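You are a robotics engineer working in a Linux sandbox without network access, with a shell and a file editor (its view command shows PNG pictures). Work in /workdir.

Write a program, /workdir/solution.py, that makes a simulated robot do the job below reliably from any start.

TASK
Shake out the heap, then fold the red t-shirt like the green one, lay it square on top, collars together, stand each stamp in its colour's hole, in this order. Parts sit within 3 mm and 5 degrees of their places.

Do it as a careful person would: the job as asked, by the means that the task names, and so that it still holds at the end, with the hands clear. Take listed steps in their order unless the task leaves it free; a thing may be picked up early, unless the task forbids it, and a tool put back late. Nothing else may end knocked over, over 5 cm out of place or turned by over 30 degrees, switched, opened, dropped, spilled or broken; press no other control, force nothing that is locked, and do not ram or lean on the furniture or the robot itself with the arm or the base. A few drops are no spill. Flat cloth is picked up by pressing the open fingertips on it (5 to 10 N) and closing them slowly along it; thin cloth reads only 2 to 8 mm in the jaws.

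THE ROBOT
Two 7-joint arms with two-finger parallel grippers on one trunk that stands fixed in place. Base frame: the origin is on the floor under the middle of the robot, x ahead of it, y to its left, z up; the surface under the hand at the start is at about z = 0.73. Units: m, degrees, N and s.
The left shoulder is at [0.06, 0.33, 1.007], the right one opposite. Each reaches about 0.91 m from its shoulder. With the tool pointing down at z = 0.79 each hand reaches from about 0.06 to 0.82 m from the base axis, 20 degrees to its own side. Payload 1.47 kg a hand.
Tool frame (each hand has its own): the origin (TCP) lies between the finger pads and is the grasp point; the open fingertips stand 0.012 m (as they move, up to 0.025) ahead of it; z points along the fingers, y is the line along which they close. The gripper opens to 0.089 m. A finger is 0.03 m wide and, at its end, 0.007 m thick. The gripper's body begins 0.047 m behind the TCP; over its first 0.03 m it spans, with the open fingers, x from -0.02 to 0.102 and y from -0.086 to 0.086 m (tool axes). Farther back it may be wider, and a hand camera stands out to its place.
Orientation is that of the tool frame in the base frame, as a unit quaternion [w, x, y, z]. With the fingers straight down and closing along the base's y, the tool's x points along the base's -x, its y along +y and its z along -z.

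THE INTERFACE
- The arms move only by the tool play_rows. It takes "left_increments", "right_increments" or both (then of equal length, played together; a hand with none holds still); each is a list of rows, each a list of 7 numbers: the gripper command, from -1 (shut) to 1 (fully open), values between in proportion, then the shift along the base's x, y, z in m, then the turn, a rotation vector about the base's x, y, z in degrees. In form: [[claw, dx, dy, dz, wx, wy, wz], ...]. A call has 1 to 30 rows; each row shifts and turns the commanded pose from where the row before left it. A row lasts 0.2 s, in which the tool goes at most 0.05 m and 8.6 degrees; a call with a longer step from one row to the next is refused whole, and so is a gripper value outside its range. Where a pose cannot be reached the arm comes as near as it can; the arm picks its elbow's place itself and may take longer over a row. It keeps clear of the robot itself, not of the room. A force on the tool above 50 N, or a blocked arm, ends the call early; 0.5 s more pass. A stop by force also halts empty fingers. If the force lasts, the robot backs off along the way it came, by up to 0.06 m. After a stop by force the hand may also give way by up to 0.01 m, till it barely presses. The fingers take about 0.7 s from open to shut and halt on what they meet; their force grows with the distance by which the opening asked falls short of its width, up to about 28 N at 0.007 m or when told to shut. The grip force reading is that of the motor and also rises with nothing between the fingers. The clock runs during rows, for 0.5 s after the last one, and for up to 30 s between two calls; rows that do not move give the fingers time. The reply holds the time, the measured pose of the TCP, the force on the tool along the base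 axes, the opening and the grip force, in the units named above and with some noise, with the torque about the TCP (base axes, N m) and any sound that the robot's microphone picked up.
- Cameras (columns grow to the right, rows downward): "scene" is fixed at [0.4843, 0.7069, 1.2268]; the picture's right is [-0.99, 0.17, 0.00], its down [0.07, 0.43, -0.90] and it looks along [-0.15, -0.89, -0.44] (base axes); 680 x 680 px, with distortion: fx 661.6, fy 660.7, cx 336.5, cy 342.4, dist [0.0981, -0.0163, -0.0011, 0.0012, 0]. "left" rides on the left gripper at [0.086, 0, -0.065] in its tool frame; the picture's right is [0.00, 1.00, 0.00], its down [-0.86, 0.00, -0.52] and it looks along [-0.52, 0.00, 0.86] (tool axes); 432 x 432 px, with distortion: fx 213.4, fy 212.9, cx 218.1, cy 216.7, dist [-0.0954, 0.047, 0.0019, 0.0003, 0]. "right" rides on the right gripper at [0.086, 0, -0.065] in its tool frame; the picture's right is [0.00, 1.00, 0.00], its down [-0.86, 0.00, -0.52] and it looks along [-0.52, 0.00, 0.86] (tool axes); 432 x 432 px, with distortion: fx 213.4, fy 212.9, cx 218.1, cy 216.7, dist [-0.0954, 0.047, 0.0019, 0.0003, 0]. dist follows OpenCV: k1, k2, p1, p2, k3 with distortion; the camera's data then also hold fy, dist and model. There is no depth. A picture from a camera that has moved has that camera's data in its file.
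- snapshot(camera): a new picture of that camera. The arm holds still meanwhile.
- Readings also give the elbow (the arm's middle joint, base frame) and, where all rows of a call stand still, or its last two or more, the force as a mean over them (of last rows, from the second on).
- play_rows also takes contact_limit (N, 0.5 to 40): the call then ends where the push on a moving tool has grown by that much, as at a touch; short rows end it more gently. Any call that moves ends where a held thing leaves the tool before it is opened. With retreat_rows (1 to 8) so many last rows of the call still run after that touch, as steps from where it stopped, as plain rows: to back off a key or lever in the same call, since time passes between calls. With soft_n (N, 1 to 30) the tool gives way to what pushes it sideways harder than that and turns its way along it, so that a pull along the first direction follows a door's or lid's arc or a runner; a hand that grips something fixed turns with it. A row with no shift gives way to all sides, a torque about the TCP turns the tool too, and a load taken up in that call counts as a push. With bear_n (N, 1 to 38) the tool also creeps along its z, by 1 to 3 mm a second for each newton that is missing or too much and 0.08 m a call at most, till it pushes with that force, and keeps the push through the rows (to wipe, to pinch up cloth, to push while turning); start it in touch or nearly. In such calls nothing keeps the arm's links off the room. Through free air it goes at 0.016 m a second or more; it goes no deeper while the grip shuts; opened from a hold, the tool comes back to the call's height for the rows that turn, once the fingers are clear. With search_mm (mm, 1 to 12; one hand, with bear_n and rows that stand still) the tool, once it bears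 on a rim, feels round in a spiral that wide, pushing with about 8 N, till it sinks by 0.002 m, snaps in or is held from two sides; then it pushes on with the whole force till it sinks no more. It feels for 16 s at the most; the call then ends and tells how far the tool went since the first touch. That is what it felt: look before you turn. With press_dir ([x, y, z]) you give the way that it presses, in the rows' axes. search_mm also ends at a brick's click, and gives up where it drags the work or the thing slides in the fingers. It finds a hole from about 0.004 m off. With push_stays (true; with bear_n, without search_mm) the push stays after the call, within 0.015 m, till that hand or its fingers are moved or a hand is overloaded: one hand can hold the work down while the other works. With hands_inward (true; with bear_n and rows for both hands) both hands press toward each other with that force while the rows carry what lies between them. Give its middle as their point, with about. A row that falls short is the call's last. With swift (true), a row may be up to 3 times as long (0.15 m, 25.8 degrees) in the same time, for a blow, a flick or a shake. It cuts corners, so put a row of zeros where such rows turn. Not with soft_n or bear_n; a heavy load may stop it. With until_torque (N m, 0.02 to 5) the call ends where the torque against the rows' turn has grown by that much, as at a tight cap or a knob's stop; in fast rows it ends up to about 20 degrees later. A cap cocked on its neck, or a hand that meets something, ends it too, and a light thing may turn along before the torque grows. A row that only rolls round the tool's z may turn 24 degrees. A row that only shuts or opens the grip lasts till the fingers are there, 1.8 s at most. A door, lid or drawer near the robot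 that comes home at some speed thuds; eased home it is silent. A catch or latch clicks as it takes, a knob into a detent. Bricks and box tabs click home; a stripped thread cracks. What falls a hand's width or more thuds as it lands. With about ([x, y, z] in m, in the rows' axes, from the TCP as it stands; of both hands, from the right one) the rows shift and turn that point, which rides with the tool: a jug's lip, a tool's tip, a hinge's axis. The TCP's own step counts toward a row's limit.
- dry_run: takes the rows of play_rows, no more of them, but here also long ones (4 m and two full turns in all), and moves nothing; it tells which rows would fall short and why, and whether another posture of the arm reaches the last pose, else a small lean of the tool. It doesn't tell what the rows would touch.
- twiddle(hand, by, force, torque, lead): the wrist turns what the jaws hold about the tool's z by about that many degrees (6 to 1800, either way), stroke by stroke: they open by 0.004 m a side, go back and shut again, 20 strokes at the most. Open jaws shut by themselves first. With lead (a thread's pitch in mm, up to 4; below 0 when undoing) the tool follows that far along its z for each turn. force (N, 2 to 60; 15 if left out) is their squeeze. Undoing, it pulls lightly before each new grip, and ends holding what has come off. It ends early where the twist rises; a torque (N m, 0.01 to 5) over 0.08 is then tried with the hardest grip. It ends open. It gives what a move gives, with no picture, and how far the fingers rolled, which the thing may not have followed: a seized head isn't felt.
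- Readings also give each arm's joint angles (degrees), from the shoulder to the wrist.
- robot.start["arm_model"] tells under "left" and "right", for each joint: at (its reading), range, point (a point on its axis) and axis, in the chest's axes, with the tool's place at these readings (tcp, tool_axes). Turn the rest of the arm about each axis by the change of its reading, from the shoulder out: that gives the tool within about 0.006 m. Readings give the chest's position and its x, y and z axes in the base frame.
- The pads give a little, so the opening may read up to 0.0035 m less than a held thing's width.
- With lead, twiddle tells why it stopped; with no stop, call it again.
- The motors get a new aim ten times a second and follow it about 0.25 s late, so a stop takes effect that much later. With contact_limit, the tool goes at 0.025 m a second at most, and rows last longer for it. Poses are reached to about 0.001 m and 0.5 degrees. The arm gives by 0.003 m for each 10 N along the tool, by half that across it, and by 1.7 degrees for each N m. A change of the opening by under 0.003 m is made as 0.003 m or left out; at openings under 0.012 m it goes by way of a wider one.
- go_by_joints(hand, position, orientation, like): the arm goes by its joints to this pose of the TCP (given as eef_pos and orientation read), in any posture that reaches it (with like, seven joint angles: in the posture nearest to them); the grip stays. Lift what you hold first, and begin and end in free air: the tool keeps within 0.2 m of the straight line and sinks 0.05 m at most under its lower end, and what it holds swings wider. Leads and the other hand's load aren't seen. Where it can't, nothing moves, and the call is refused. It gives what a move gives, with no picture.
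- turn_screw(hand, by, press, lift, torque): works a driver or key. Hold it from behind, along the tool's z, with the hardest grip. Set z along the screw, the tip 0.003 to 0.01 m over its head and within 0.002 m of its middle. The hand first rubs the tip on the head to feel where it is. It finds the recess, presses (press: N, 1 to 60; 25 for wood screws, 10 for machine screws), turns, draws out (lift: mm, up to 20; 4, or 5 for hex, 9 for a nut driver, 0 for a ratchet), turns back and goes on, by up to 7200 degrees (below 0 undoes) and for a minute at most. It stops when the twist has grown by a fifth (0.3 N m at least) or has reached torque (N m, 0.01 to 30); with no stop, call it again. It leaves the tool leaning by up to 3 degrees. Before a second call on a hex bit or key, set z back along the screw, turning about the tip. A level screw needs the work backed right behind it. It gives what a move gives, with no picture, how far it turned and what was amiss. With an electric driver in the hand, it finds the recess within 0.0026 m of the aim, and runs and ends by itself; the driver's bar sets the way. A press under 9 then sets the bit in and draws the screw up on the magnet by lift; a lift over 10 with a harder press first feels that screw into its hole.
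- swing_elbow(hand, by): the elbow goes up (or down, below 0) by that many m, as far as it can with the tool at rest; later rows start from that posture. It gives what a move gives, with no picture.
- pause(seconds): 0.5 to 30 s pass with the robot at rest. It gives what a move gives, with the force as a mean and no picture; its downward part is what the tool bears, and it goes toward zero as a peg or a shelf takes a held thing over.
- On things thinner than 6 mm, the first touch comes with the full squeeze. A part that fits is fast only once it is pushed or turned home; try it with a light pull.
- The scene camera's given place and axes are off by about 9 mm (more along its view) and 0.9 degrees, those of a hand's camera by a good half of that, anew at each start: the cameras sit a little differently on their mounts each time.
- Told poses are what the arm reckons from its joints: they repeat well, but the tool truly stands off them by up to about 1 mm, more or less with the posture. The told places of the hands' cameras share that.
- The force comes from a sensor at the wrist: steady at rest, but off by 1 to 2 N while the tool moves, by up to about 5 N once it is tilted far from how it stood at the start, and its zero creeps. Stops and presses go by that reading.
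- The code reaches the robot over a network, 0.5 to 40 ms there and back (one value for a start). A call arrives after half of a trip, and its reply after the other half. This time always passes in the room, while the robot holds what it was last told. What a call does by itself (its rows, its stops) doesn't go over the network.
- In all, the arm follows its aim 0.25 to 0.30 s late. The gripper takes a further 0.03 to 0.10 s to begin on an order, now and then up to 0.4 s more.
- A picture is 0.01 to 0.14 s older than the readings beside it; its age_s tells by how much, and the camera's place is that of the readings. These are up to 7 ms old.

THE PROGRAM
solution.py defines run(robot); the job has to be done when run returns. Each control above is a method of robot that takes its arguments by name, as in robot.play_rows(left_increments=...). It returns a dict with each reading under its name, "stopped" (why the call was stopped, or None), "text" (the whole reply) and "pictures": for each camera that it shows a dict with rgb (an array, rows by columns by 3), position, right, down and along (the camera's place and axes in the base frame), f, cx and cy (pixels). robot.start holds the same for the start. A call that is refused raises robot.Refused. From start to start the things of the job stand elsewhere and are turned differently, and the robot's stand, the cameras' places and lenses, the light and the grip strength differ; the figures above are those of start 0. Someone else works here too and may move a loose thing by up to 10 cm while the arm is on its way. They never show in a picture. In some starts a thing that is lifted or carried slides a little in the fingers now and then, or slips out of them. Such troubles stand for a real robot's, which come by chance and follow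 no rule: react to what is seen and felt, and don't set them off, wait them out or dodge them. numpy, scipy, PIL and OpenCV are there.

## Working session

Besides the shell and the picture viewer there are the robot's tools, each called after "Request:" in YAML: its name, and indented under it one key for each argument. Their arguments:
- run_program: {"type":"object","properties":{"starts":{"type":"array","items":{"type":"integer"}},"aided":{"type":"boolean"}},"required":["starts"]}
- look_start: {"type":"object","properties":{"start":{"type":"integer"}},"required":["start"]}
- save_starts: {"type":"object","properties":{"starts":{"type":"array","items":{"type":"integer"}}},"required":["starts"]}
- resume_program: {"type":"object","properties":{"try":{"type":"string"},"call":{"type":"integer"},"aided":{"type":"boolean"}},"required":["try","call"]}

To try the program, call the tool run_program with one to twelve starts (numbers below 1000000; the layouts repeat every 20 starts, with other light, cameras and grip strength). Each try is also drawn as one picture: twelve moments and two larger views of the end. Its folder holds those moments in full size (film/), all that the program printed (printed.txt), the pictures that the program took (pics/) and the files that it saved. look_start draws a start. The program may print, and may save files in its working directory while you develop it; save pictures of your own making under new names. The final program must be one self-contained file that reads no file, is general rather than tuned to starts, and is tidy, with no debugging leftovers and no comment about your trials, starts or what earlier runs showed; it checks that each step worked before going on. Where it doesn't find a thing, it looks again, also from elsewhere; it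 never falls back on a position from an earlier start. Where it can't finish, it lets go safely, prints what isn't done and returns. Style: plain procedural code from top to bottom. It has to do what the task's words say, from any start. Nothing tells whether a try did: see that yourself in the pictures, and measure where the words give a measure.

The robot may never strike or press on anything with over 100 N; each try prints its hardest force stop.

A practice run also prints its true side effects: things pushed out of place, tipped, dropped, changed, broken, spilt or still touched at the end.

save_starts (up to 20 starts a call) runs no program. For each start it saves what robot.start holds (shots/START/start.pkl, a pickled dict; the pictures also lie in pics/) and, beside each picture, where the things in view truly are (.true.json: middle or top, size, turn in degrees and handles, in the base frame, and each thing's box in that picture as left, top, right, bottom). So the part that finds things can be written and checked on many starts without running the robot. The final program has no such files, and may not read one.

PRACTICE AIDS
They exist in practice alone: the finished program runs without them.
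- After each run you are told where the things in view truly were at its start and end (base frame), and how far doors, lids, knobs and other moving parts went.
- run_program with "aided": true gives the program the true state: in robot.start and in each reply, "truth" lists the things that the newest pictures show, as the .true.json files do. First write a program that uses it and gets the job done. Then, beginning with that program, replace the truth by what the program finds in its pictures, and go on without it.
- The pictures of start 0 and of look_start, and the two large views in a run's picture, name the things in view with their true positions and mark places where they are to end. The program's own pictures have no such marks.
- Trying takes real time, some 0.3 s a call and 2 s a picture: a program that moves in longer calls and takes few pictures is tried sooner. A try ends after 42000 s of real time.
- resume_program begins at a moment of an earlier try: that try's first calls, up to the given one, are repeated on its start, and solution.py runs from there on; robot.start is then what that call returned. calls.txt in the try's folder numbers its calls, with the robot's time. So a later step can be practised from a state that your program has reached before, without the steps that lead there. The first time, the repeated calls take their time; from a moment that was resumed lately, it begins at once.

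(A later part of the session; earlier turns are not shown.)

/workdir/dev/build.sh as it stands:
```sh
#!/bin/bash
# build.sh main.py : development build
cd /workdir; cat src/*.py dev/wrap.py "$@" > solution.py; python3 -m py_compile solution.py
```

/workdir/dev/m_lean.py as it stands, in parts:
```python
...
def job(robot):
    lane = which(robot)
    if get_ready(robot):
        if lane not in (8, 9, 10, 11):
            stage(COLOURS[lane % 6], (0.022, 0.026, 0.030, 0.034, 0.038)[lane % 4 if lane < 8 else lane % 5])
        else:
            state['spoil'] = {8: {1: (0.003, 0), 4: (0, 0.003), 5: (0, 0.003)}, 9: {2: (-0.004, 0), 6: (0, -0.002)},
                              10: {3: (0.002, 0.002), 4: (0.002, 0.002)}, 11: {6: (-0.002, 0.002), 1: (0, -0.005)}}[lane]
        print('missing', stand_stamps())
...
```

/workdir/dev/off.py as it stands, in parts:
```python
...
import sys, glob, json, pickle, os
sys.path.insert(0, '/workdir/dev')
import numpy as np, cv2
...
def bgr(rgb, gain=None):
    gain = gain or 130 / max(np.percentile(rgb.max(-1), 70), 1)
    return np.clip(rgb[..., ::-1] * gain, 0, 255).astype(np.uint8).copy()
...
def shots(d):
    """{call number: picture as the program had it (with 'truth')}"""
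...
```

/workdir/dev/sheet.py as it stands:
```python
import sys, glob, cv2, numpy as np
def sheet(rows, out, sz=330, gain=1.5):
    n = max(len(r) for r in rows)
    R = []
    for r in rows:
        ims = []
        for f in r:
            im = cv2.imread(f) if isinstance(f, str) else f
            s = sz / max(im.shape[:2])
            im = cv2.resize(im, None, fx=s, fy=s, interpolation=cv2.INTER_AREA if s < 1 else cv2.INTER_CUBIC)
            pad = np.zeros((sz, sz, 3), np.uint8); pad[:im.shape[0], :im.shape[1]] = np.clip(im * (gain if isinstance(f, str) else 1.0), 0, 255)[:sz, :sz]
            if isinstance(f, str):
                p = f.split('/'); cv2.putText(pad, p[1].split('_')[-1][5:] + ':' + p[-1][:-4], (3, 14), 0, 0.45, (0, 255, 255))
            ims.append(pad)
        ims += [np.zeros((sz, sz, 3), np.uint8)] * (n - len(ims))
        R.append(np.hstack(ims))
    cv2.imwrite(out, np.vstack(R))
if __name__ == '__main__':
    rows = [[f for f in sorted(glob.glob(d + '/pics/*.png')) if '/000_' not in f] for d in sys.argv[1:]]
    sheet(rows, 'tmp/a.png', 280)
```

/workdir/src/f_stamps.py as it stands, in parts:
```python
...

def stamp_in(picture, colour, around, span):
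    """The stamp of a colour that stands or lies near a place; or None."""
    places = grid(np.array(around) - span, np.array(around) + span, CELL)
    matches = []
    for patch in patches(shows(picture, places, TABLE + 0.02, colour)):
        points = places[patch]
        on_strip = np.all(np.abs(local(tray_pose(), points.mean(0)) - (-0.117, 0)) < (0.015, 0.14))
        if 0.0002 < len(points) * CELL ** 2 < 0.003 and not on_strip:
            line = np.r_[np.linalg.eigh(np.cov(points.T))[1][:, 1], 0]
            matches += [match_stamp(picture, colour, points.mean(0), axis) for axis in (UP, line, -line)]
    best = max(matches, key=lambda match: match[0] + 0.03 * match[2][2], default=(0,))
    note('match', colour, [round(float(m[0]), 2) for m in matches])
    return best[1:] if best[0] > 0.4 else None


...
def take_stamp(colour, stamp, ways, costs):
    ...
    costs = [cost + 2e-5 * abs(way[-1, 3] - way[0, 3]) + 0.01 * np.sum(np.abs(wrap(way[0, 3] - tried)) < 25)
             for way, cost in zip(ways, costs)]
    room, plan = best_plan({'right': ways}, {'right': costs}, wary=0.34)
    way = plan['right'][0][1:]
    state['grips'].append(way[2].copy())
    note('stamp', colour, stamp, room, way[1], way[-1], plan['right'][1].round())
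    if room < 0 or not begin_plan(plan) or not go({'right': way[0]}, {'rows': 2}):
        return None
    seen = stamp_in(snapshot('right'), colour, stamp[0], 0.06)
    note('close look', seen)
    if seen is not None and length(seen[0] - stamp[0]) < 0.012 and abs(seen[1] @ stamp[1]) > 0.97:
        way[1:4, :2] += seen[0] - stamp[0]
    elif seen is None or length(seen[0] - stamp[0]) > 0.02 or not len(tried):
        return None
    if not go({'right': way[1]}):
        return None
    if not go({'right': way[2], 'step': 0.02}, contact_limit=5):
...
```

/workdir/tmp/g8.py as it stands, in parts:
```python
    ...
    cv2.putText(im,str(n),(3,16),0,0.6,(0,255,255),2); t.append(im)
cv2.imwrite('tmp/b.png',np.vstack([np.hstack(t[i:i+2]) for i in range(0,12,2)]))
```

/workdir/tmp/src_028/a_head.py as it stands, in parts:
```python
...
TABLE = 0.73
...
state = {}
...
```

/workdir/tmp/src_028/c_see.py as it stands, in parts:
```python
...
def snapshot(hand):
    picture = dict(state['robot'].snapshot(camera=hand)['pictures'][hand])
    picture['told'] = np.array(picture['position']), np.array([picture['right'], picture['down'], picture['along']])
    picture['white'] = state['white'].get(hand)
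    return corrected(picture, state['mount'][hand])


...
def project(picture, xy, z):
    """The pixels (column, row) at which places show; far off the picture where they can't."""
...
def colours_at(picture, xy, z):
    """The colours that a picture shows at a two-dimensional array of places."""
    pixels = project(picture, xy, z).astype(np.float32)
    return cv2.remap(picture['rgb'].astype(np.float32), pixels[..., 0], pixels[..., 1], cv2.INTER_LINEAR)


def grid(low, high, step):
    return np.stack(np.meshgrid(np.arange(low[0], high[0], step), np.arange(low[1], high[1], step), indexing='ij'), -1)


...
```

```bash
cd /workdir; for n in 12 18 14 15 8; do echo "== $n"; grep -E "^\s+\* (STAGE|TEST|depth|stamp |close look|GUARD|REFUSED|CRASH|hole .*None)|thud|left the|leaves|stopped in.*contact" runs/030_start$n/log.txt | sed -E 's/array//g; s/\) [0-9.-]+ \[ .*//' | grep -v "contact" | cut -c1-170; done; grep -E "match|stamps" runs/030_start12/log.txt | tail -8
```

```text
== 12
  * stamp red (([ 0.6509, -0.2229]), ([0., 0., 1.])
  * close look (([ 0.6504, -0.2213]), ([0., 0., 1.]))
  * STAGED red [ 0.5245 -0.2553] True
  * STAGE END [('red peg stamp', {'name': 'red peg stamp', 'centre': [0.523, -0.258, 0.757], 'size': [0.022, 0.022, 0.056], 'yaw': 137.0, 'tilt': 40, 'foot_top_z': [0.726
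  * stamp purple (([ 0.6446, -0.1089]), ([0., 0., 1.])
  * close look (([ 0.6444, -0.1093]), ([0., 0., 1.]))
  * depth 0.0002
  * stamp blue (([ 0.5633, -0.3714]), ([0., 0., 1.])
  * close look (([ 0.5632, -0.3706]), ([0., 0., 1.]))
  * depth -0.0004
  * stamp green (([ 0.5465, -0.0969]), ([0., 0., 1.])
  * close look (([ 0.547 , -0.0979]), ([0., 0., 1.]))
  * depth -0.0003
  * stamp yellow (([ 0.6834, -0.3526]), ([0., 0., 1.])
  * close look (([ 0.6846, -0.3528]), ([0., 0., 1.]))
  * depth 0.0
  * stamp orange (([ 0.6027, -0.1542]), ([0., 0., 1.])
  * close look (([ 0.6036, -0.1543]), ([0., 0., 1.]))
  * depth 0.0001
  * stamp red (([ 0.5127, -0.2587]), ([0., 0., 1.])
  * close look (([ 0.5317, -0.2563]), ([0., 0., 1.]))
  * stamp red (([ 0.5125, -0.2582]), ([0., 0., 1.])
  * close look (([ 0.5204, -0.2506]), ([-0.9571,  0.2897,  0.    ]))
  * depth 0.0193
== 18
  * stamp red (([ 0.6782, -0.2788]), ([0., 0., 1.])
  * close look (([ 0.6797, -0.278 ]), ([0., 0., 1.]))
  * STAGED red [ 0.528  -0.2455] True
  * STAGE END [('red peg stamp', {'name': 'red peg stamp', 'centre': [0.525, -0.244, 0.756], 'size': [0.022, 0.022, 0.056], 'yaw': -137.0, 'tilt': 43, 'foot_top_z': [0.72
  * stamp purple (([ 0.6354, -0.0938]), ([0., 0., 1.])
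  * close look (([ 0.6357, -0.0939]), ([0., 0., 1.]))
   > heard: thud
   > stopped in row 14 (right hand): the held thing left the tool; the commanded pose is now the measured one
  * stamp blue (([ 0.6817, -0.1896]), ([0., 0., 1.])
  * close look (([ 0.6829, -0.1893]), ([0., 0., 1.]))
   > stopped in row 10 (right hand): the held thing left the tool; the commanded pose is now the measured one
  * stamp blue (([ 0.6013, -0.0625]), ([0., 0., 1.])
  * close look (([ 0.6019, -0.0639]), ([0., 0., 1.]))
  * depth -0.0002
  * stamp green (([ 0.5694, -0.1188]), ([0., 0., 1.])
  * close look (([ 0.57  , -0.1197]), ([0., 0., 1.]))
  * depth 0.0001
  * stamp yellow (([ 0.6206, -0.3479]), ([0., 0., 1.])
  * close look (([ 0.622 , -0.3466]), ([0., 0., 1.]))
  * depth 0.0004
  * stamp orange (([ 0.6262, -0.1567]), ([0., 0., 1.])
  * close look (([ 0.6285, -0.1566]), ([0., 0., 1.]))
  * depth -0.0002
  * stamp red (([ 0.512 , -0.2438]), ([0., 0., 1.])
  * close look (([ 0.535 , -0.2432]), ([0., 0., 1.]))
  * stamp red (([ 0.5122, -0.2425]), ([0., 0., 1.])
  * close look (([ 0.5183, -0.2376]), ([ 0.9624, -0.2716, -0.    ]))
  * hole [ 0.4819 -0.1259] None
  * stamp purple (([ 0.4239, -0.0336]), ([ 0.8405,  0.5418, -0.    ])
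  * close look (([ 0.4236, -0.0335]), ([ 0.8403,  0.5421, -0.    ]))
  * stamp purple (([0.5072, 0.0283]), ([-0.4468, -0.8946, -0.    ])
  * close look (([0.5072, 0.0277]), ([-0.4489, -0.8936, -0.    ]))
  * stamp purple (([ 0.3342, -0.0053]), ([0., 0., 1.])
  * close look (([ 0.334 , -0.0045]), ([0., 0., 1.]))
  * depth -0.0001
== 14
  * stamp yellow (([ 0.6299, -0.3582]), ([0., 0., 1.])
  * close look (([ 0.631 , -0.3577]), ([0., 0., 1.]))
  * STAGED yellow [ 0.5305 -0.2454] True
  * STAGE END [('yellow peg stamp', {'name': 'yellow peg stamp', 'centre': [0.526, -0.242, 0.756], 'size': [0.022, 0.022, 0.056], 'yaw': -87.0, 'tilt': 46, 'foot_top_z': 
  * stamp purple (([ 0.6175, -0.2738]), ([0., 0., 1.])
  * close look (([ 0.6182, -0.2735]), ([0., 0., 1.]))
  * depth -0.0007
  * stamp blue (([ 0.5788, -0.3586]), ([0., 0., 1.])
  * close look (([ 0.5783, -0.3576]), ([0., 0., 1.]))
  * depth -0.0009
  * stamp green (([ 0.5832, -0.1637]), ([0., 0., 1.])
  * close look (([ 0.5833, -0.1652]), ([0., 0., 1.]))
  * depth -0.0006
  * stamp orange (([ 0.6498, -0.1264]), ([0., 0., 1.])
  * close look (([ 0.6508, -0.1268]), ([0., 0., 1.]))
  * depth 0.0127
  * stamp orange (([0.4266, 0.0226]), ([0., 0., 1.])
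  * close look (([0.4288, 0.0184]), ([0., 0., 1.]))
  * depth 0.0178
  * depth -0.0001
  * stamp red (([ 0.6202, -0.222 ]), ([0., 0., 1.])
  * close look (([ 0.6213, -0.2215]), ([0., 0., 1.]))
  * depth -0.0004
  * stamp yellow (([ 0.5257, -0.2455]), ([-1.    , -0.0045,  0.    ])
  * close look (([ 0.5259, -0.244 ]), ([0., 0., 1.]))
  * stamp yellow (([ 0.5255, -0.2452]), ([-0.9998,  0.019 ,  0.    ])
  * close look (([ 0.5252, -0.2439]), ([0., 0., 1.]))
   > stopped in row 4 (right hand): the held thing left the tool; the commanded pose is now the measured one
  * stamp yellow (([ 0.5257, -0.2488]), ([0., 0., 1.])
  * close look (([ 0.5136, -0.2516]), ([0., 0., 1.]))
   > stopped in row 5 (right hand): the held thing left the tool; the commanded pose is now the measured one
  * stamp yellow (([ 0.5651, -0.2683]), ([ 0.9991, -0.0416, -0.    ])
  * close look (([ 0.5854, -0.2693]), ([0., 0., 1.]))
  * stamp yellow (([ 0.5653, -0.2682]), ([ 0.9991, -0.0429, -0.    ])
  * close look (([ 0.585 , -0.2693]), ([0., 0., 1.]))
  * stamp yellow (([ 0.5494, -0.3299]), ([ 1.    , -0.0078, -0.    ])
  * close look (([ 0.5693, -0.33  ]), ([0., 0., 1.]))
  * stamp yellow (([ 0.5492, -0.3301]), ([ 1.    , -0.0078, -0.    ])
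  * close look (([ 0.5695, -0.3299]), ([0., 0., 1.]))
  * stamp yellow (([ 0.5495, -0.3297]), ([ 0.9997, -0.0228, -0.    ])
  * close look (([ 0.5694, -0.3298]), ([0., 0., 1.]))
  * stamp yellow (([0.5038, 0.0154]), ([-0.4645, -0.8856, -0.    ])
  * close look (([0.5031, 0.0149]), ([-0.4396, -0.8982, -0.    ]))
  * stamp yellow (([ 0.3292, -0.0129]), ([0., 0., 1.])
  * close look (([ 0.3302, -0.013 ]), ([0., 0., 1.]))
  * depth 0.0026
== 15
  * stamp green (([ 0.6016, -0.2035]), ([0., 0., 1.])
  * close look (([ 0.6013, -0.2037]), ([0., 0., 1.]))
  * STAGED green [ 0.5162 -0.3048] True
  * STAGE END [('green peg stamp', {'name': 'green peg stamp', 'centre': [0.534, -0.304, 0.758], 'size': [0.022, 0.022, 0.056], 'yaw': -96.0, 'tilt': 0, 'foot_top_z': [0.
  * stamp purple (([ 0.6518, -0.1428]), ([0., 0., 1.])
  * close look (([ 0.6514, -0.1434]), ([0., 0., 1.]))
  * depth 0.0004
  * stamp blue (([ 0.6825, -0.2661]), ([0., 0., 1.])
  * close look (([ 0.6814, -0.2655]), ([0., 0., 1.]))
  * depth -0.0007
  * stamp green (([ 0.5324, -0.304 ]), ([0., 0., 1.])
  * close look (([ 0.5293, -0.3041]), ([0., 0., 1.]))
  * depth 0.0178
  * stamp green (([0.4327, 0.0264]), ([0., 0., 1.])
  * close look (([0.434 , 0.0258]), ([0., 0., 1.]))
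  * depth 0.0013
  * stamp yellow (([ 0.6123, -0.2593]), ([0., 0., 1.])
  * close look (([ 0.6123, -0.2585]), ([0., 0., 1.]))
   > stopped in row 13 (right hand): the held thing left the tool; the commanded pose is now the measured one
  * stamp orange (([ 0.5764, -0.1225]), ([0., 0., 1.])
  * close look (([ 0.5767, -0.1228]), ([0., 0., 1.]))
  * depth -0.0002
  * stamp red (([ 0.6485, -0.1921]), ([0., 0., 1.])
  * close look (([ 0.6489, -0.1923]), ([0., 0., 1.]))
  * depth -0.0002
  * stamp yellow (([ 0.6007, -0.0507]), ([ 0.9971,  0.076 , -0.    ])
  * close look (([ 0.6206, -0.0495]), ([0., 0., 1.]))
  * stamp yellow (([ 0.6008, -0.0507]), ([ 0.9966,  0.0824, -0.    ])
  * close look (([ 0.6048, -0.0506]), ([ 0.996 ,  0.0892, -0.    ]))
  * stamp yellow (([0.5086, 0.0305]), ([-0.4427, -0.8967, -0.    ])
  * close look (([0.5076, 0.0289]), ([-0.4365, -0.8997, -0.    ]))
  * stamp yellow (([ 0.3333, -0.0065]), ([0., 0., 1.])
  * close look (([ 0.335 , -0.0055]), ([0., 0., 1.]))
   > stopped in row 8 (right hand): the held thing left the tool; the commanded pose is now the measured one
  * stamp yellow (([ 0.3506, -0.0612]), ([-0.0458, -0.9989, -0.    ])
  * close look (([ 0.3519, -0.0469]), ([0., 0., 1.]))
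  * stamp yellow (([ 0.3507, -0.0611]), ([-0.065 , -0.9979, -0.    ])
  * close look (([ 0.3508, -0.0624]), ([0.0484, 0.9988, 0.    ]))
  * stamp yellow (([0.508 , 0.0283]), ([-0.4355, -0.9002, -0.    ])
  * close look (([0.5072, 0.0265]), ([-0.4265, -0.9045, -0.    ]))
  * stamp yellow (([ 0.3338, -0.0053]), ([0., 0., 1.])
  * close look (([ 0.3352, -0.0055]), ([0., 0., 1.]))
  * depth -0.0005
== 8
  * stamp purple (([ 0.5676, -0.1708]), ([0., 0., 1.])
  * close look (([ 0.5682, -0.1707]), ([0., 0., 1.]))
  * TEST OFFSET (0.003, 0)
  * depth 0.0178
  * stamp purple (([0.4283, 0.0242]), ([0., 0., 1.])
  * close look (([0.4306, 0.0227]), ([0., 0., 1.]))
  * depth 0.0002
  * stamp blue (([ 0.5579, -0.2756]), ([0., 0., 1.])
  * close look (([ 0.5548, -0.2757]), ([0., 0., 1.]))
  * depth 0.0182
  * stamp blue (([0.4331, 0.0226]), ([0., 0., 1.])
  * close look (([0.4333, 0.0227]), ([0., 0., 1.]))
  * TEST OFFSET (0, 0.003)
  * depth -0.0001
  * stamp green (([ 0.6682, -0.2276]), ([0., 0., 1.])
  * close look (([ 0.6677, -0.2271]), ([0., 0., 1.]))
  * TEST OFFSET (0, 0.003)
  * depth 0.0028
  * stamp yellow (([ 0.624 , -0.3883]), ([0., 0., 1.])
  * close look (([ 0.6246, -0.3866]), ([0., 0., 1.]))
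  * depth 0.0137
  * stamp yellow (([0.4305, 0.0248]), ([0., 0., 1.])
  * close look (([0.4309, 0.0239]), ([0., 0., 1.]))
  * depth 0.0
  * stamp orange (([ 0.6102, -0.1068]), ([0., 0., 1.])
  * close look (([ 0.6115, -0.1065]), ([0., 0., 1.]))
   > stopped in row 7 (right hand): the held thing left the tool; the commanded pose is now the measured one
  * stamp red (([ 0.5982, -0.2649]), ([0., 0., 1.])
  * close look (([ 0.5989, -0.2641]), ([0., 0., 1.]))
  * depth -0.0006
  * stamp orange (([ 0.6372, -0.0965]), ([ 0.8672, -0.498 , -0.    ])
  * close look (([ 0.6412, -0.0987]), ([ 0.8591, -0.5118, -0.    ]))
  * stamp orange (([0.5134, 0.0257]), ([-0.4472, -0.8944, -0.    ])
  * close look (([0.5134, 0.0246]), ([-0.4275, -0.904 , -0.    ]))
  * stamp orange (([ 0.337 , -0.0108]), ([0., 0., 1.])
  * close look (([ 0.3388, -0.0105]), ([0., 0., 1.]))
  * depth -0.0002
  * stamps ['red'] {'red': (array([ 0.5125, -0.2582]), array([0., 0., 1.]))}
  * match red [0.5, 0.62, 0.62]
  * match red []
  * match red []
  * match red []
  * match red []
  * match red []
  * stamps ['red'] {}
```

```bash
cd /workdir && cat > tmp/g10.py <<'EOF'
import sys; sys.path.insert(0,'/workdir/dev')
from off import *
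t=[]
for n in (12,18):
    S=shots(f'runs/030_start{n}'); p=S[sorted(S)[-2]]
    c=np.array([0.42,0.04]); h=np.array([0.2,0.22])
    im=bgr(colours_at(p,grid(c-h,c+h,0.0008),TABLE+0.01))[::-1,::-1].copy()
    cv2.putText(im,str(n),(3,16),0,0.6,(0,255,255),2); t.append(im)
cv2.imwrite('tmp/b.png',np.hstack(t))
EOF
python3 tmp/g10.py
```

```text
(no output)
```

View /workdir/tmp/b.png

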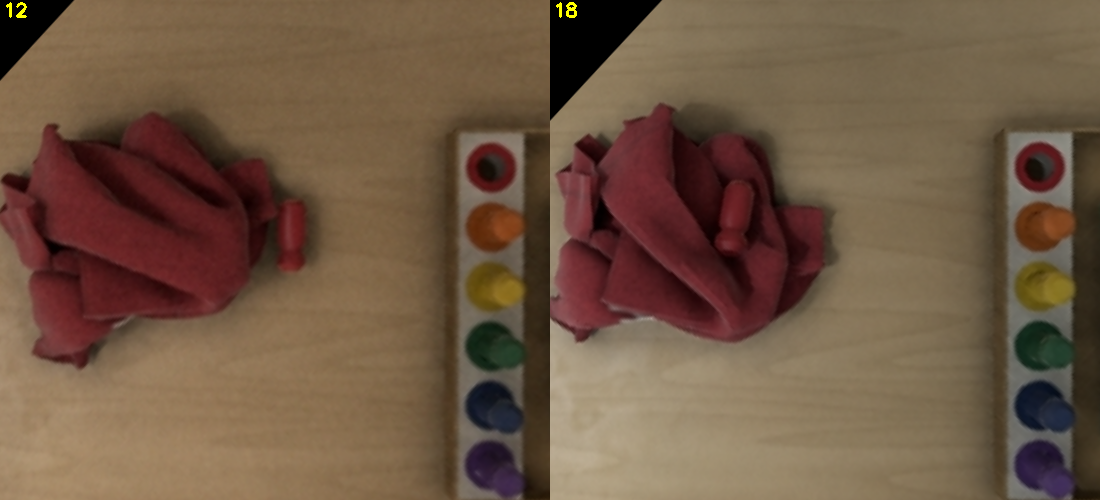

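```bash
cd /workdir && cat > tmp/g11.py <<'EOF'
import sys; sys.path.insert(0,'/workdir/dev')
import re
from off import *
t=[]
for d in sorted(glob.glob('runs/029_start*')+glob.glob('runs/030_start*')):
    L=open(d+'/log.txt').read().split('\n'); S=None
    for i,l in enumerate(L):
        if '* close look' in l:
            st=[x for x in L[:i] if '* stamp ' in x][-1]
            colour=st.split()[2]
            k=int([x for x in L[:i] if 'SNAP' in x][-1].split()[0][1:])
            S=S or shots(d); p=S[k]; tr=p['truth'].get(colour+' peg stamp')
            if tr and tr['tilt']>5:
                up='[0., 0., 1.]' in l
                way=re.findall(r'\[ ?(-?[0-9. e-]+)\]',st)
                print(d[5:],k,colour,'tilt',tr['tilt'],'far up' if '[0., 0., 1.]' in st else 'far lying','close up' if up else 'close lying',L[i-1].split(colour)[-1], way[0].split()[3:6])
                if up and tr['tilt']>80:
                    c=project(p,np.array(tr['centre'][:2]),tr['centre'][2]).astype(int)
                    t.append(bgr(p['rgb'])[130:400,80:350])
cv2.imwrite('tmp/b.png',np.hstack(t[::2][:4]))
EOF
python3 tmp/g11.py
```

```text
029_start0 257 red tilt 23 far up close lying  [] ['180.', '-0.', '0.']
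029_start0 281 red tilt 23 far up close up  [0.61, 0.61, 0.6] ['210.', '-0.', '-0.']
029_start0 318 red tilt 90 far lying close lying  [0.75, 0.87, 0.85] ['178.9275', '-0.', '0.']
029_start0 349 red tilt 90 far lying close lying  [0.6, 0.83, 0.89] ['-115.6059', '25.9307', '54.1073']
029_start1 224 orange tilt 29 far up close up  [0.62, 0.49, 0.49] ['195.', '-11.5911', '-3.1058']
029_start1 276 orange tilt 90 far lying close lying  [0.68, 0.73, 0.76] ['-177.689', '-0.', '-0.']
029_start1 307 orange tilt 90 far lying close lying  [0.59, 0.76, 0.82] ['-116.2507', '26.538', '53.812']
029_start10 189 green tilt 90 far lying close lying  [0.24, 0.81, 0.82] ['-109.6866', '-0.', '-0.']
029_start10 225 green tilt 90 far lying close lying  [0.59, 0.82, 0.83] ['-116.6763', '26.937', '53.6134']
029_start10 295 blue tilt 90 far lying close lying  [0.62, 0.74, 0.76] ['-95.8035', '-0.', '-0.']
029_start10 326 blue tilt 90 far lying close lying  [0.61, 0.86, 0.89] ['-116.6809', '26.9413', '53.6113']
029_start2 146 yellow tilt 38 far up close up  [0.53, 0.52, 0.5] ['210.', '-10.3923', '-6.']
029_start2 166 yellow tilt 38 far up close up  [0.61, 0.52, 0.51] ['180.', '-24.', '0.']
029_start2 234 yellow tilt 90 far lying close lying  [0.58, 0.66, 0.64] ['176.8706', '-0.', '0.']
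029_start2 265 yellow tilt 90 far lying close lying  [0.58, 0.74, 0.79] ['-115.5314', '25.8604', '54.1409']
029_start3 178 green tilt 47 far lying close up  [0.67, 0.7, 0.69] ['179.6669', '-0.', '0.']
029_start3 198 green tilt 47 far lying close up  [0.68, 0.7, 0.68] ['178.028', '-0.', '0.']
029_start3 230 green tilt 90 far lying close lying  [0.7, 0.82, 0.82] ['242.7674', '-0.', '-0.']
029_start3 262 green tilt 90 far lying close lying  [0.59, 0.83, 0.83] ['-116.1191', '26.4143', '53.8728']
029_start4 163 blue tilt 90 far lying close lying  [0.79, 0.9, 0.91] ['206.3507', '-0.', '-0.']
029_start4 199 blue tilt 90 far lying close lying  [0.61, 0.86, 0.9] ['-116.9444', '27.1876', '53.4868']
029_start4 253 red tilt 90 far lying close lying  [0.75, 0.84, 0.87] ['166.2401', '-0.', '0.']
029_start4 284 red tilt 90 far lying close lying  [0.61, 0.81, 0.89, 0.21, 0.31, 0.3] ['-116.3995', '26.6776', '53.7429']
029_start5 98 purple tilt 34 far up close up  [0.67, 0.62, 0.62] ['165.', '-11.5911', '3.1058']
029_start5 118 purple tilt 34 far up close lying  [0.51, 0.6, 0.59] ['210.', '-20.7846', '-12.']
029_start5 234 purple tilt 90 far lying close lying  [0.66, 0.79, 0.77] ['177.6925', '-0.', '0.']
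029_start5 265 purple tilt 90 far lying close lying  [0.62, 0.86, 0.91] ['-116.4838', '26.7567', '53.7036']
029_start6 182 red tilt 42 far up close up  [0.58, 0.36, 0.44] ['180.', '-0.', '0.']
029_start6 211 red tilt 43 far up close lying  [0.54, 0.64, 0.63] ['210.', '-0.', '-0.']
029_start6 240 red tilt 90 far lying close lying  [0.77, 0.86, 0.9] ['71.8301', '0.', '0.']
029_start6 271 red tilt 90 far lying close lying  [0.61, 0.83, 0.89] ['-115.9091', '26.2167', '53.9693']
029_start7 163 orange tilt 44 far up close up  [0.52, 0.52, 0.52] ['195.', '-11.5911', '-3.1058']
029_start7 215 orange tilt 90 far lying close lying  [0.64, 0.75, 0.75] ['177.8246', '-0.', '0.']
029_start7 246 orange tilt 90 far lying close lying  [0.61, 0.79, 0.85] ['-116.1463', '26.4399', '53.8603']
030_start12 178 red tilt 39 far up close up  [0.67, 0.63, 0.64] ['180.', '-0.', '0.']
030_start12 198 red tilt 39 far up close lying  [0.5, 0.62, 0.62] ['150.', '-10.3923', '6.']
030_start13 201 orange tilt 45 far up close up  [0.57, 0.45, 0.45] ['180.', '-0.', '0.']
030_start13 250 orange tilt 90 far lying close lying  [0.3, 0.6, 0.57, 0.05, 0.24, 0.23] ['88.3253', '0.', '0.']
030_start13 281 orange tilt 90 far lying close lying  [0.61, 0.82, 0.75] ['-136.2248', '43.3236', '41.5098']
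030_start14 229 yellow tilt 48 far lying close up  [0.59, 0.45, 0.43] ['-179.7439', '-0.', '-0.']
030_start14 249 yellow tilt 48 far lying close up  [0.59, 0.44, 0.44] ['178.9135', '-0.', '0.']
030_start14 273 yellow tilt 40 far up close up  [0.48, 0.47, 0.46] ['150.', '-20.7846', '12.']
030_start14 297 yellow tilt 90 far lying close up  [0.76, 0.76, 0.78] ['177.6176', '-0.', '0.']
030_start14 317 yellow tilt 90 far lying close up  [0.76, 0.75, 0.77] ['177.544', '-0.', '0.']
030_start14 340 yellow tilt 90 far lying close up  [0.71, 0.67, 0.69] ['179.5505', '-14.9995', '0.1177']
030_start14 360 yellow tilt 90 far lying close up  [0.72, 0.66, 0.68] ['179.5533', '-14.9995', '0.117']
030_start14 380 yellow tilt 90 far lying close up  [0.72, 0.66, 0.68] ['178.693', '-14.9961', '0.3421']
030_start14 411 yellow tilt 90 far lying close lying  [0.6, 0.78, 0.83] ['-117.6778', '27.8699', '53.1344']
030_start15 228 yellow tilt 90 far lying close up  [0.78, 0.79, 0.81] ['184.3567', '-0.', '-0.']
030_start15 248 yellow tilt 90 far lying close lying  [0.64, 0.69, 0.71] ['4.7254', '0.', '0.']
030_start15 279 yellow tilt 90 far lying close lying  [0.59, 0.75, 0.8] ['-116.2785', '26.5641', '53.7992']
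030_start15 341 yellow tilt 90 far lying close up  [0.7, 0.67, 0.68] ['-92.6279', '-0.6877', '-14.9842']
030_start15 365 yellow tilt 90 far lying close lying  [0.63, 0.83, 0.82] ['86.2715', '-0.9754', '-14.9683']
030_start15 396 yellow tilt 90 far lying close lying  [0.59, 0.75, 0.8] ['-115.8191', '26.1319', '54.0104']
030_start16 177 blue tilt 43 far lying close up  [0.72, 0.66, 0.66] ['179.7047', '-0.', '0.']
030_start16 197 blue tilt 43 far lying close up  [0.72, 0.68, 0.67] ['178.4806', '-0.', '0.']
030_start16 228 blue tilt 90 far lying close lying  [0.61, 0.85, 0.89] ['-114.4872', '24.8694', '54.6032']
030_start17 214 purple tilt 44 far lying close up  [0.67, 0.61, 0.61] ['174.1041', '-0.', '0.']
030_start17 234 purple tilt 44 far lying close up  [0.66, 0.6, 0.59] ['173.0647', '-0.', '0.']
030_start17 265 purple tilt 90 far lying close lying  [0.63, 0.83, 0.88] ['-114.6327', '25.008', '54.5399']
030_start18 220 red tilt 44 far up close up  [0.69, 0.62, 0.62] ['180.', '-0.', '0.']
030_start18 245 red tilt 44 far up close lying  [0.53, 0.64, 0.65] ['150.', '-0.', '0.']
030_start18 290 purple tilt 90 far lying close lying  [0.79, 0.9, 0.91] ['212.8034', '-12.608', '-8.1264']
030_start18 333 purple tilt 90 far lying close lying  [0.61, 0.86, 0.91] ['-116.5387', '26.8081', '53.678']
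030_start19 158 orange tilt 43 far up close up  [0.57, 0.55, 0.53] ['165.', '-11.5911', '3.1058']
030_start19 210 orange tilt 90 far lying close up  [0.63, 0.63, 0.63] ['-178.097', '-0.', '-0.']
030_start19 234 orange tilt 90 far lying close lying  [0.3, 0.61, 0.56] ['-267.4983', '-0.', '0.']
030_start19 265 orange tilt 90 far lying close lying  [0.61, 0.75, 0.84] ['-116.6847', '26.9449', '53.6095']
030_start26 219 red tilt 42 far up close up  [0.58, 0.44, 0.42] ['180.', '-0.', '0.']
030_start26 252 red tilt 90 far lying close lying  [0.79, 0.9, 0.88, 0.36, 0.29, 0.28] ['-179.3603', '-0.', '-0.']
030_start26 283 red tilt 90 far lying close lying  [0.62, 0.81, 0.89] ['-116.1912', '26.4821', '53.8396']
030_start6 215 red tilt 42 far up close up  [0.59, 0.34, 0.42] ['180.', '-0.', '0.']
030_start6 248 red tilt 90 far lying close lying  [0.78, 0.88, 0.87, 0.36, 0.28, 0.28] ['179.9324', '-0.', '0.']
030_start6 279 red tilt 90 far lying close lying  [0.62, 0.82, 0.89] ['-115.6747', '25.9957', '54.0761']
030_start8 281 orange tilt 90 far lying close lying  [0.65, 0.77, 0.78] ['-29.8669', '0.', '-0.']
030_start8 312 orange tilt 90 far lying close lying  [0.59, 0.79, 0.85] ['-116.564', '26.8319', '53.6661']
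```

View /workdir/tmp/b.png

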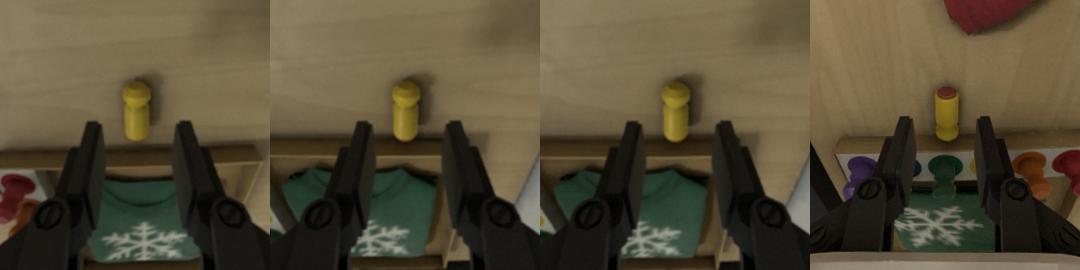

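```bash
cd /workdir && python3 - <<'EOF'
p='src/f_stamps.py'; s=open(p).read()
s=s.replace('''def stamp_in(picture, colour, around, span):
    """The stamp of a colour that stands or lies near a place; or None."""''','''def stamp_in(picture, colour, around, span, fallen=False):
    """The stamp of a colour that stands or lies near a place, or None; in doubt it is as `fallen` says."""''',1)
s=s.replace("match[0] + 0.03 * match[2][2]","match[0] + (-0.1 if fallen else 0.03) * match[2][2]",1)
s=s.replace("seen = stamp_in(snapshot('right'), colour, stamp[0], 0.06)","seen = stamp_in(snapshot('right'), colour, stamp[0], 0.06, fallen=not stamp[1][2])",1)
open(p,'w').write(s)
EOF
cat > tmp/g12.py <<'EOF'
import sys; sys.path.insert(0,'/workdir/dev')
import re
from off import *
for d in sorted(glob.glob('runs/029_start*')+glob.glob('runs/030_start*')):
    L=open(d+'/log.txt').read().split('\n'); S=None
    for i,l in enumerate(L):
        if '* close look' in l:
            st=[x for x in L[:i] if '* stamp ' in x][-1]
            colour=st.split()[2]
            if '[0., 0., 1.]' in st or '[0., 0., 1.]' not in l: continue
            k=int([x for x in L[:i] if 'SNAP' in x][-1].split()[0][1:])
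            S=S or shots(d); p=S[k]; tr=p['truth'].get(colour+' peg stamp')
            place=np.array(eval(re.search(r'array\((\[.*?\])',st).group(1)))
            state['rings']=p['rings']
            s=stamp_in(p,colour,place,0.06,True)
            print(d[5:],k,colour,tr['tilt'],'far-true',place-tr['centre'][:2],'close-true',s[0]-tr['centre'][:2],s[1])
EOF
python3 tmp/g12.py
```

```text
029_start3 178 green 47 far-true [-0.0088 -0.0038] close-true [-0.0097 -0.0013] [-0.9939  0.1102  0.    ]
029_start3 198 green 47 far-true [-0.0092 -0.003 ] close-true [-0.0095 -0.001 ] [-0.9928  0.12    0.    ]
030_start14 229 yellow 48 far-true [-0.0003 -0.0015] close-true [-0.0001  0.    ] [0. 0. 1.]
030_start14 249 yellow 48 far-true [-0.0005 -0.0012] close-true [-0.0008  0.0001] [0. 0. 1.]
030_start14 297 yellow 90 far-true [-0.0029 -0.0003] close-true [-0.0038 -0.0003] [ 0.999  -0.0457 -0.    ]
030_start14 317 yellow 90 far-true [-0.0027 -0.0002] close-true [-0.0041 -0.0002] [ 0.9986 -0.0521 -0.    ]
030_start14 340 yellow 90 far-true [-0.0036 -0.0019] close-true [-0.0044 -0.0012] [ 0.9996 -0.0297 -0.    ]
030_start14 360 yellow 90 far-true [-0.0038 -0.0021] close-true [-0.0043 -0.0011] [ 0.9996 -0.0272 -0.    ]
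030_start14 380 yellow 90 far-true [-0.0035 -0.0017] close-true [-0.0046 -0.0011] [ 0.9998 -0.0198 -0.    ]
030_start15 228 yellow 90 far-true [-0.0013 -0.0007] close-true [-0.0016 -0.0003] [ 0.9984  0.0563 -0.    ]
030_start15 341 yellow 90 far-true [0.0006 0.0018] close-true [ 0.0006 -0.0038] [-0.0799 -0.9968 -0.    ]
030_start16 177 blue 43 far-true [ 0.0016 -0.0001] close-true [-0.009   0.0005] [-1.      0.0028  0.    ]
030_start16 197 blue 43 far-true [0.0009 0.0006] close-true [-0.0091  0.0012] [-0.9998  0.0191  0.    ]
030_start17 214 purple 44 far-true [-0.0005  0.0012] close-true [-0.0087  0.0028] [-0.9897  0.1435  0.    ]
030_start17 234 purple 44 far-true [-0.0006  0.0017] close-true [-0.0087  0.003 ] [-0.9869  0.1612  0.    ]
030_start19 210 orange 90 far-true [ 0.0039 -0.0007] close-true [-0.0008  0.0002] [-0.9975 -0.0706  0.    ]
```

```bash
cd /workdir && sed -i 's/stage(COLOURS\[lane % 6\]/stage(COLOURS[1 + lane % 5]/' dev/m_lean.py && bash dev/build.sh dev/ids.py dev/m_lean.py
```

```text
(no output)
```

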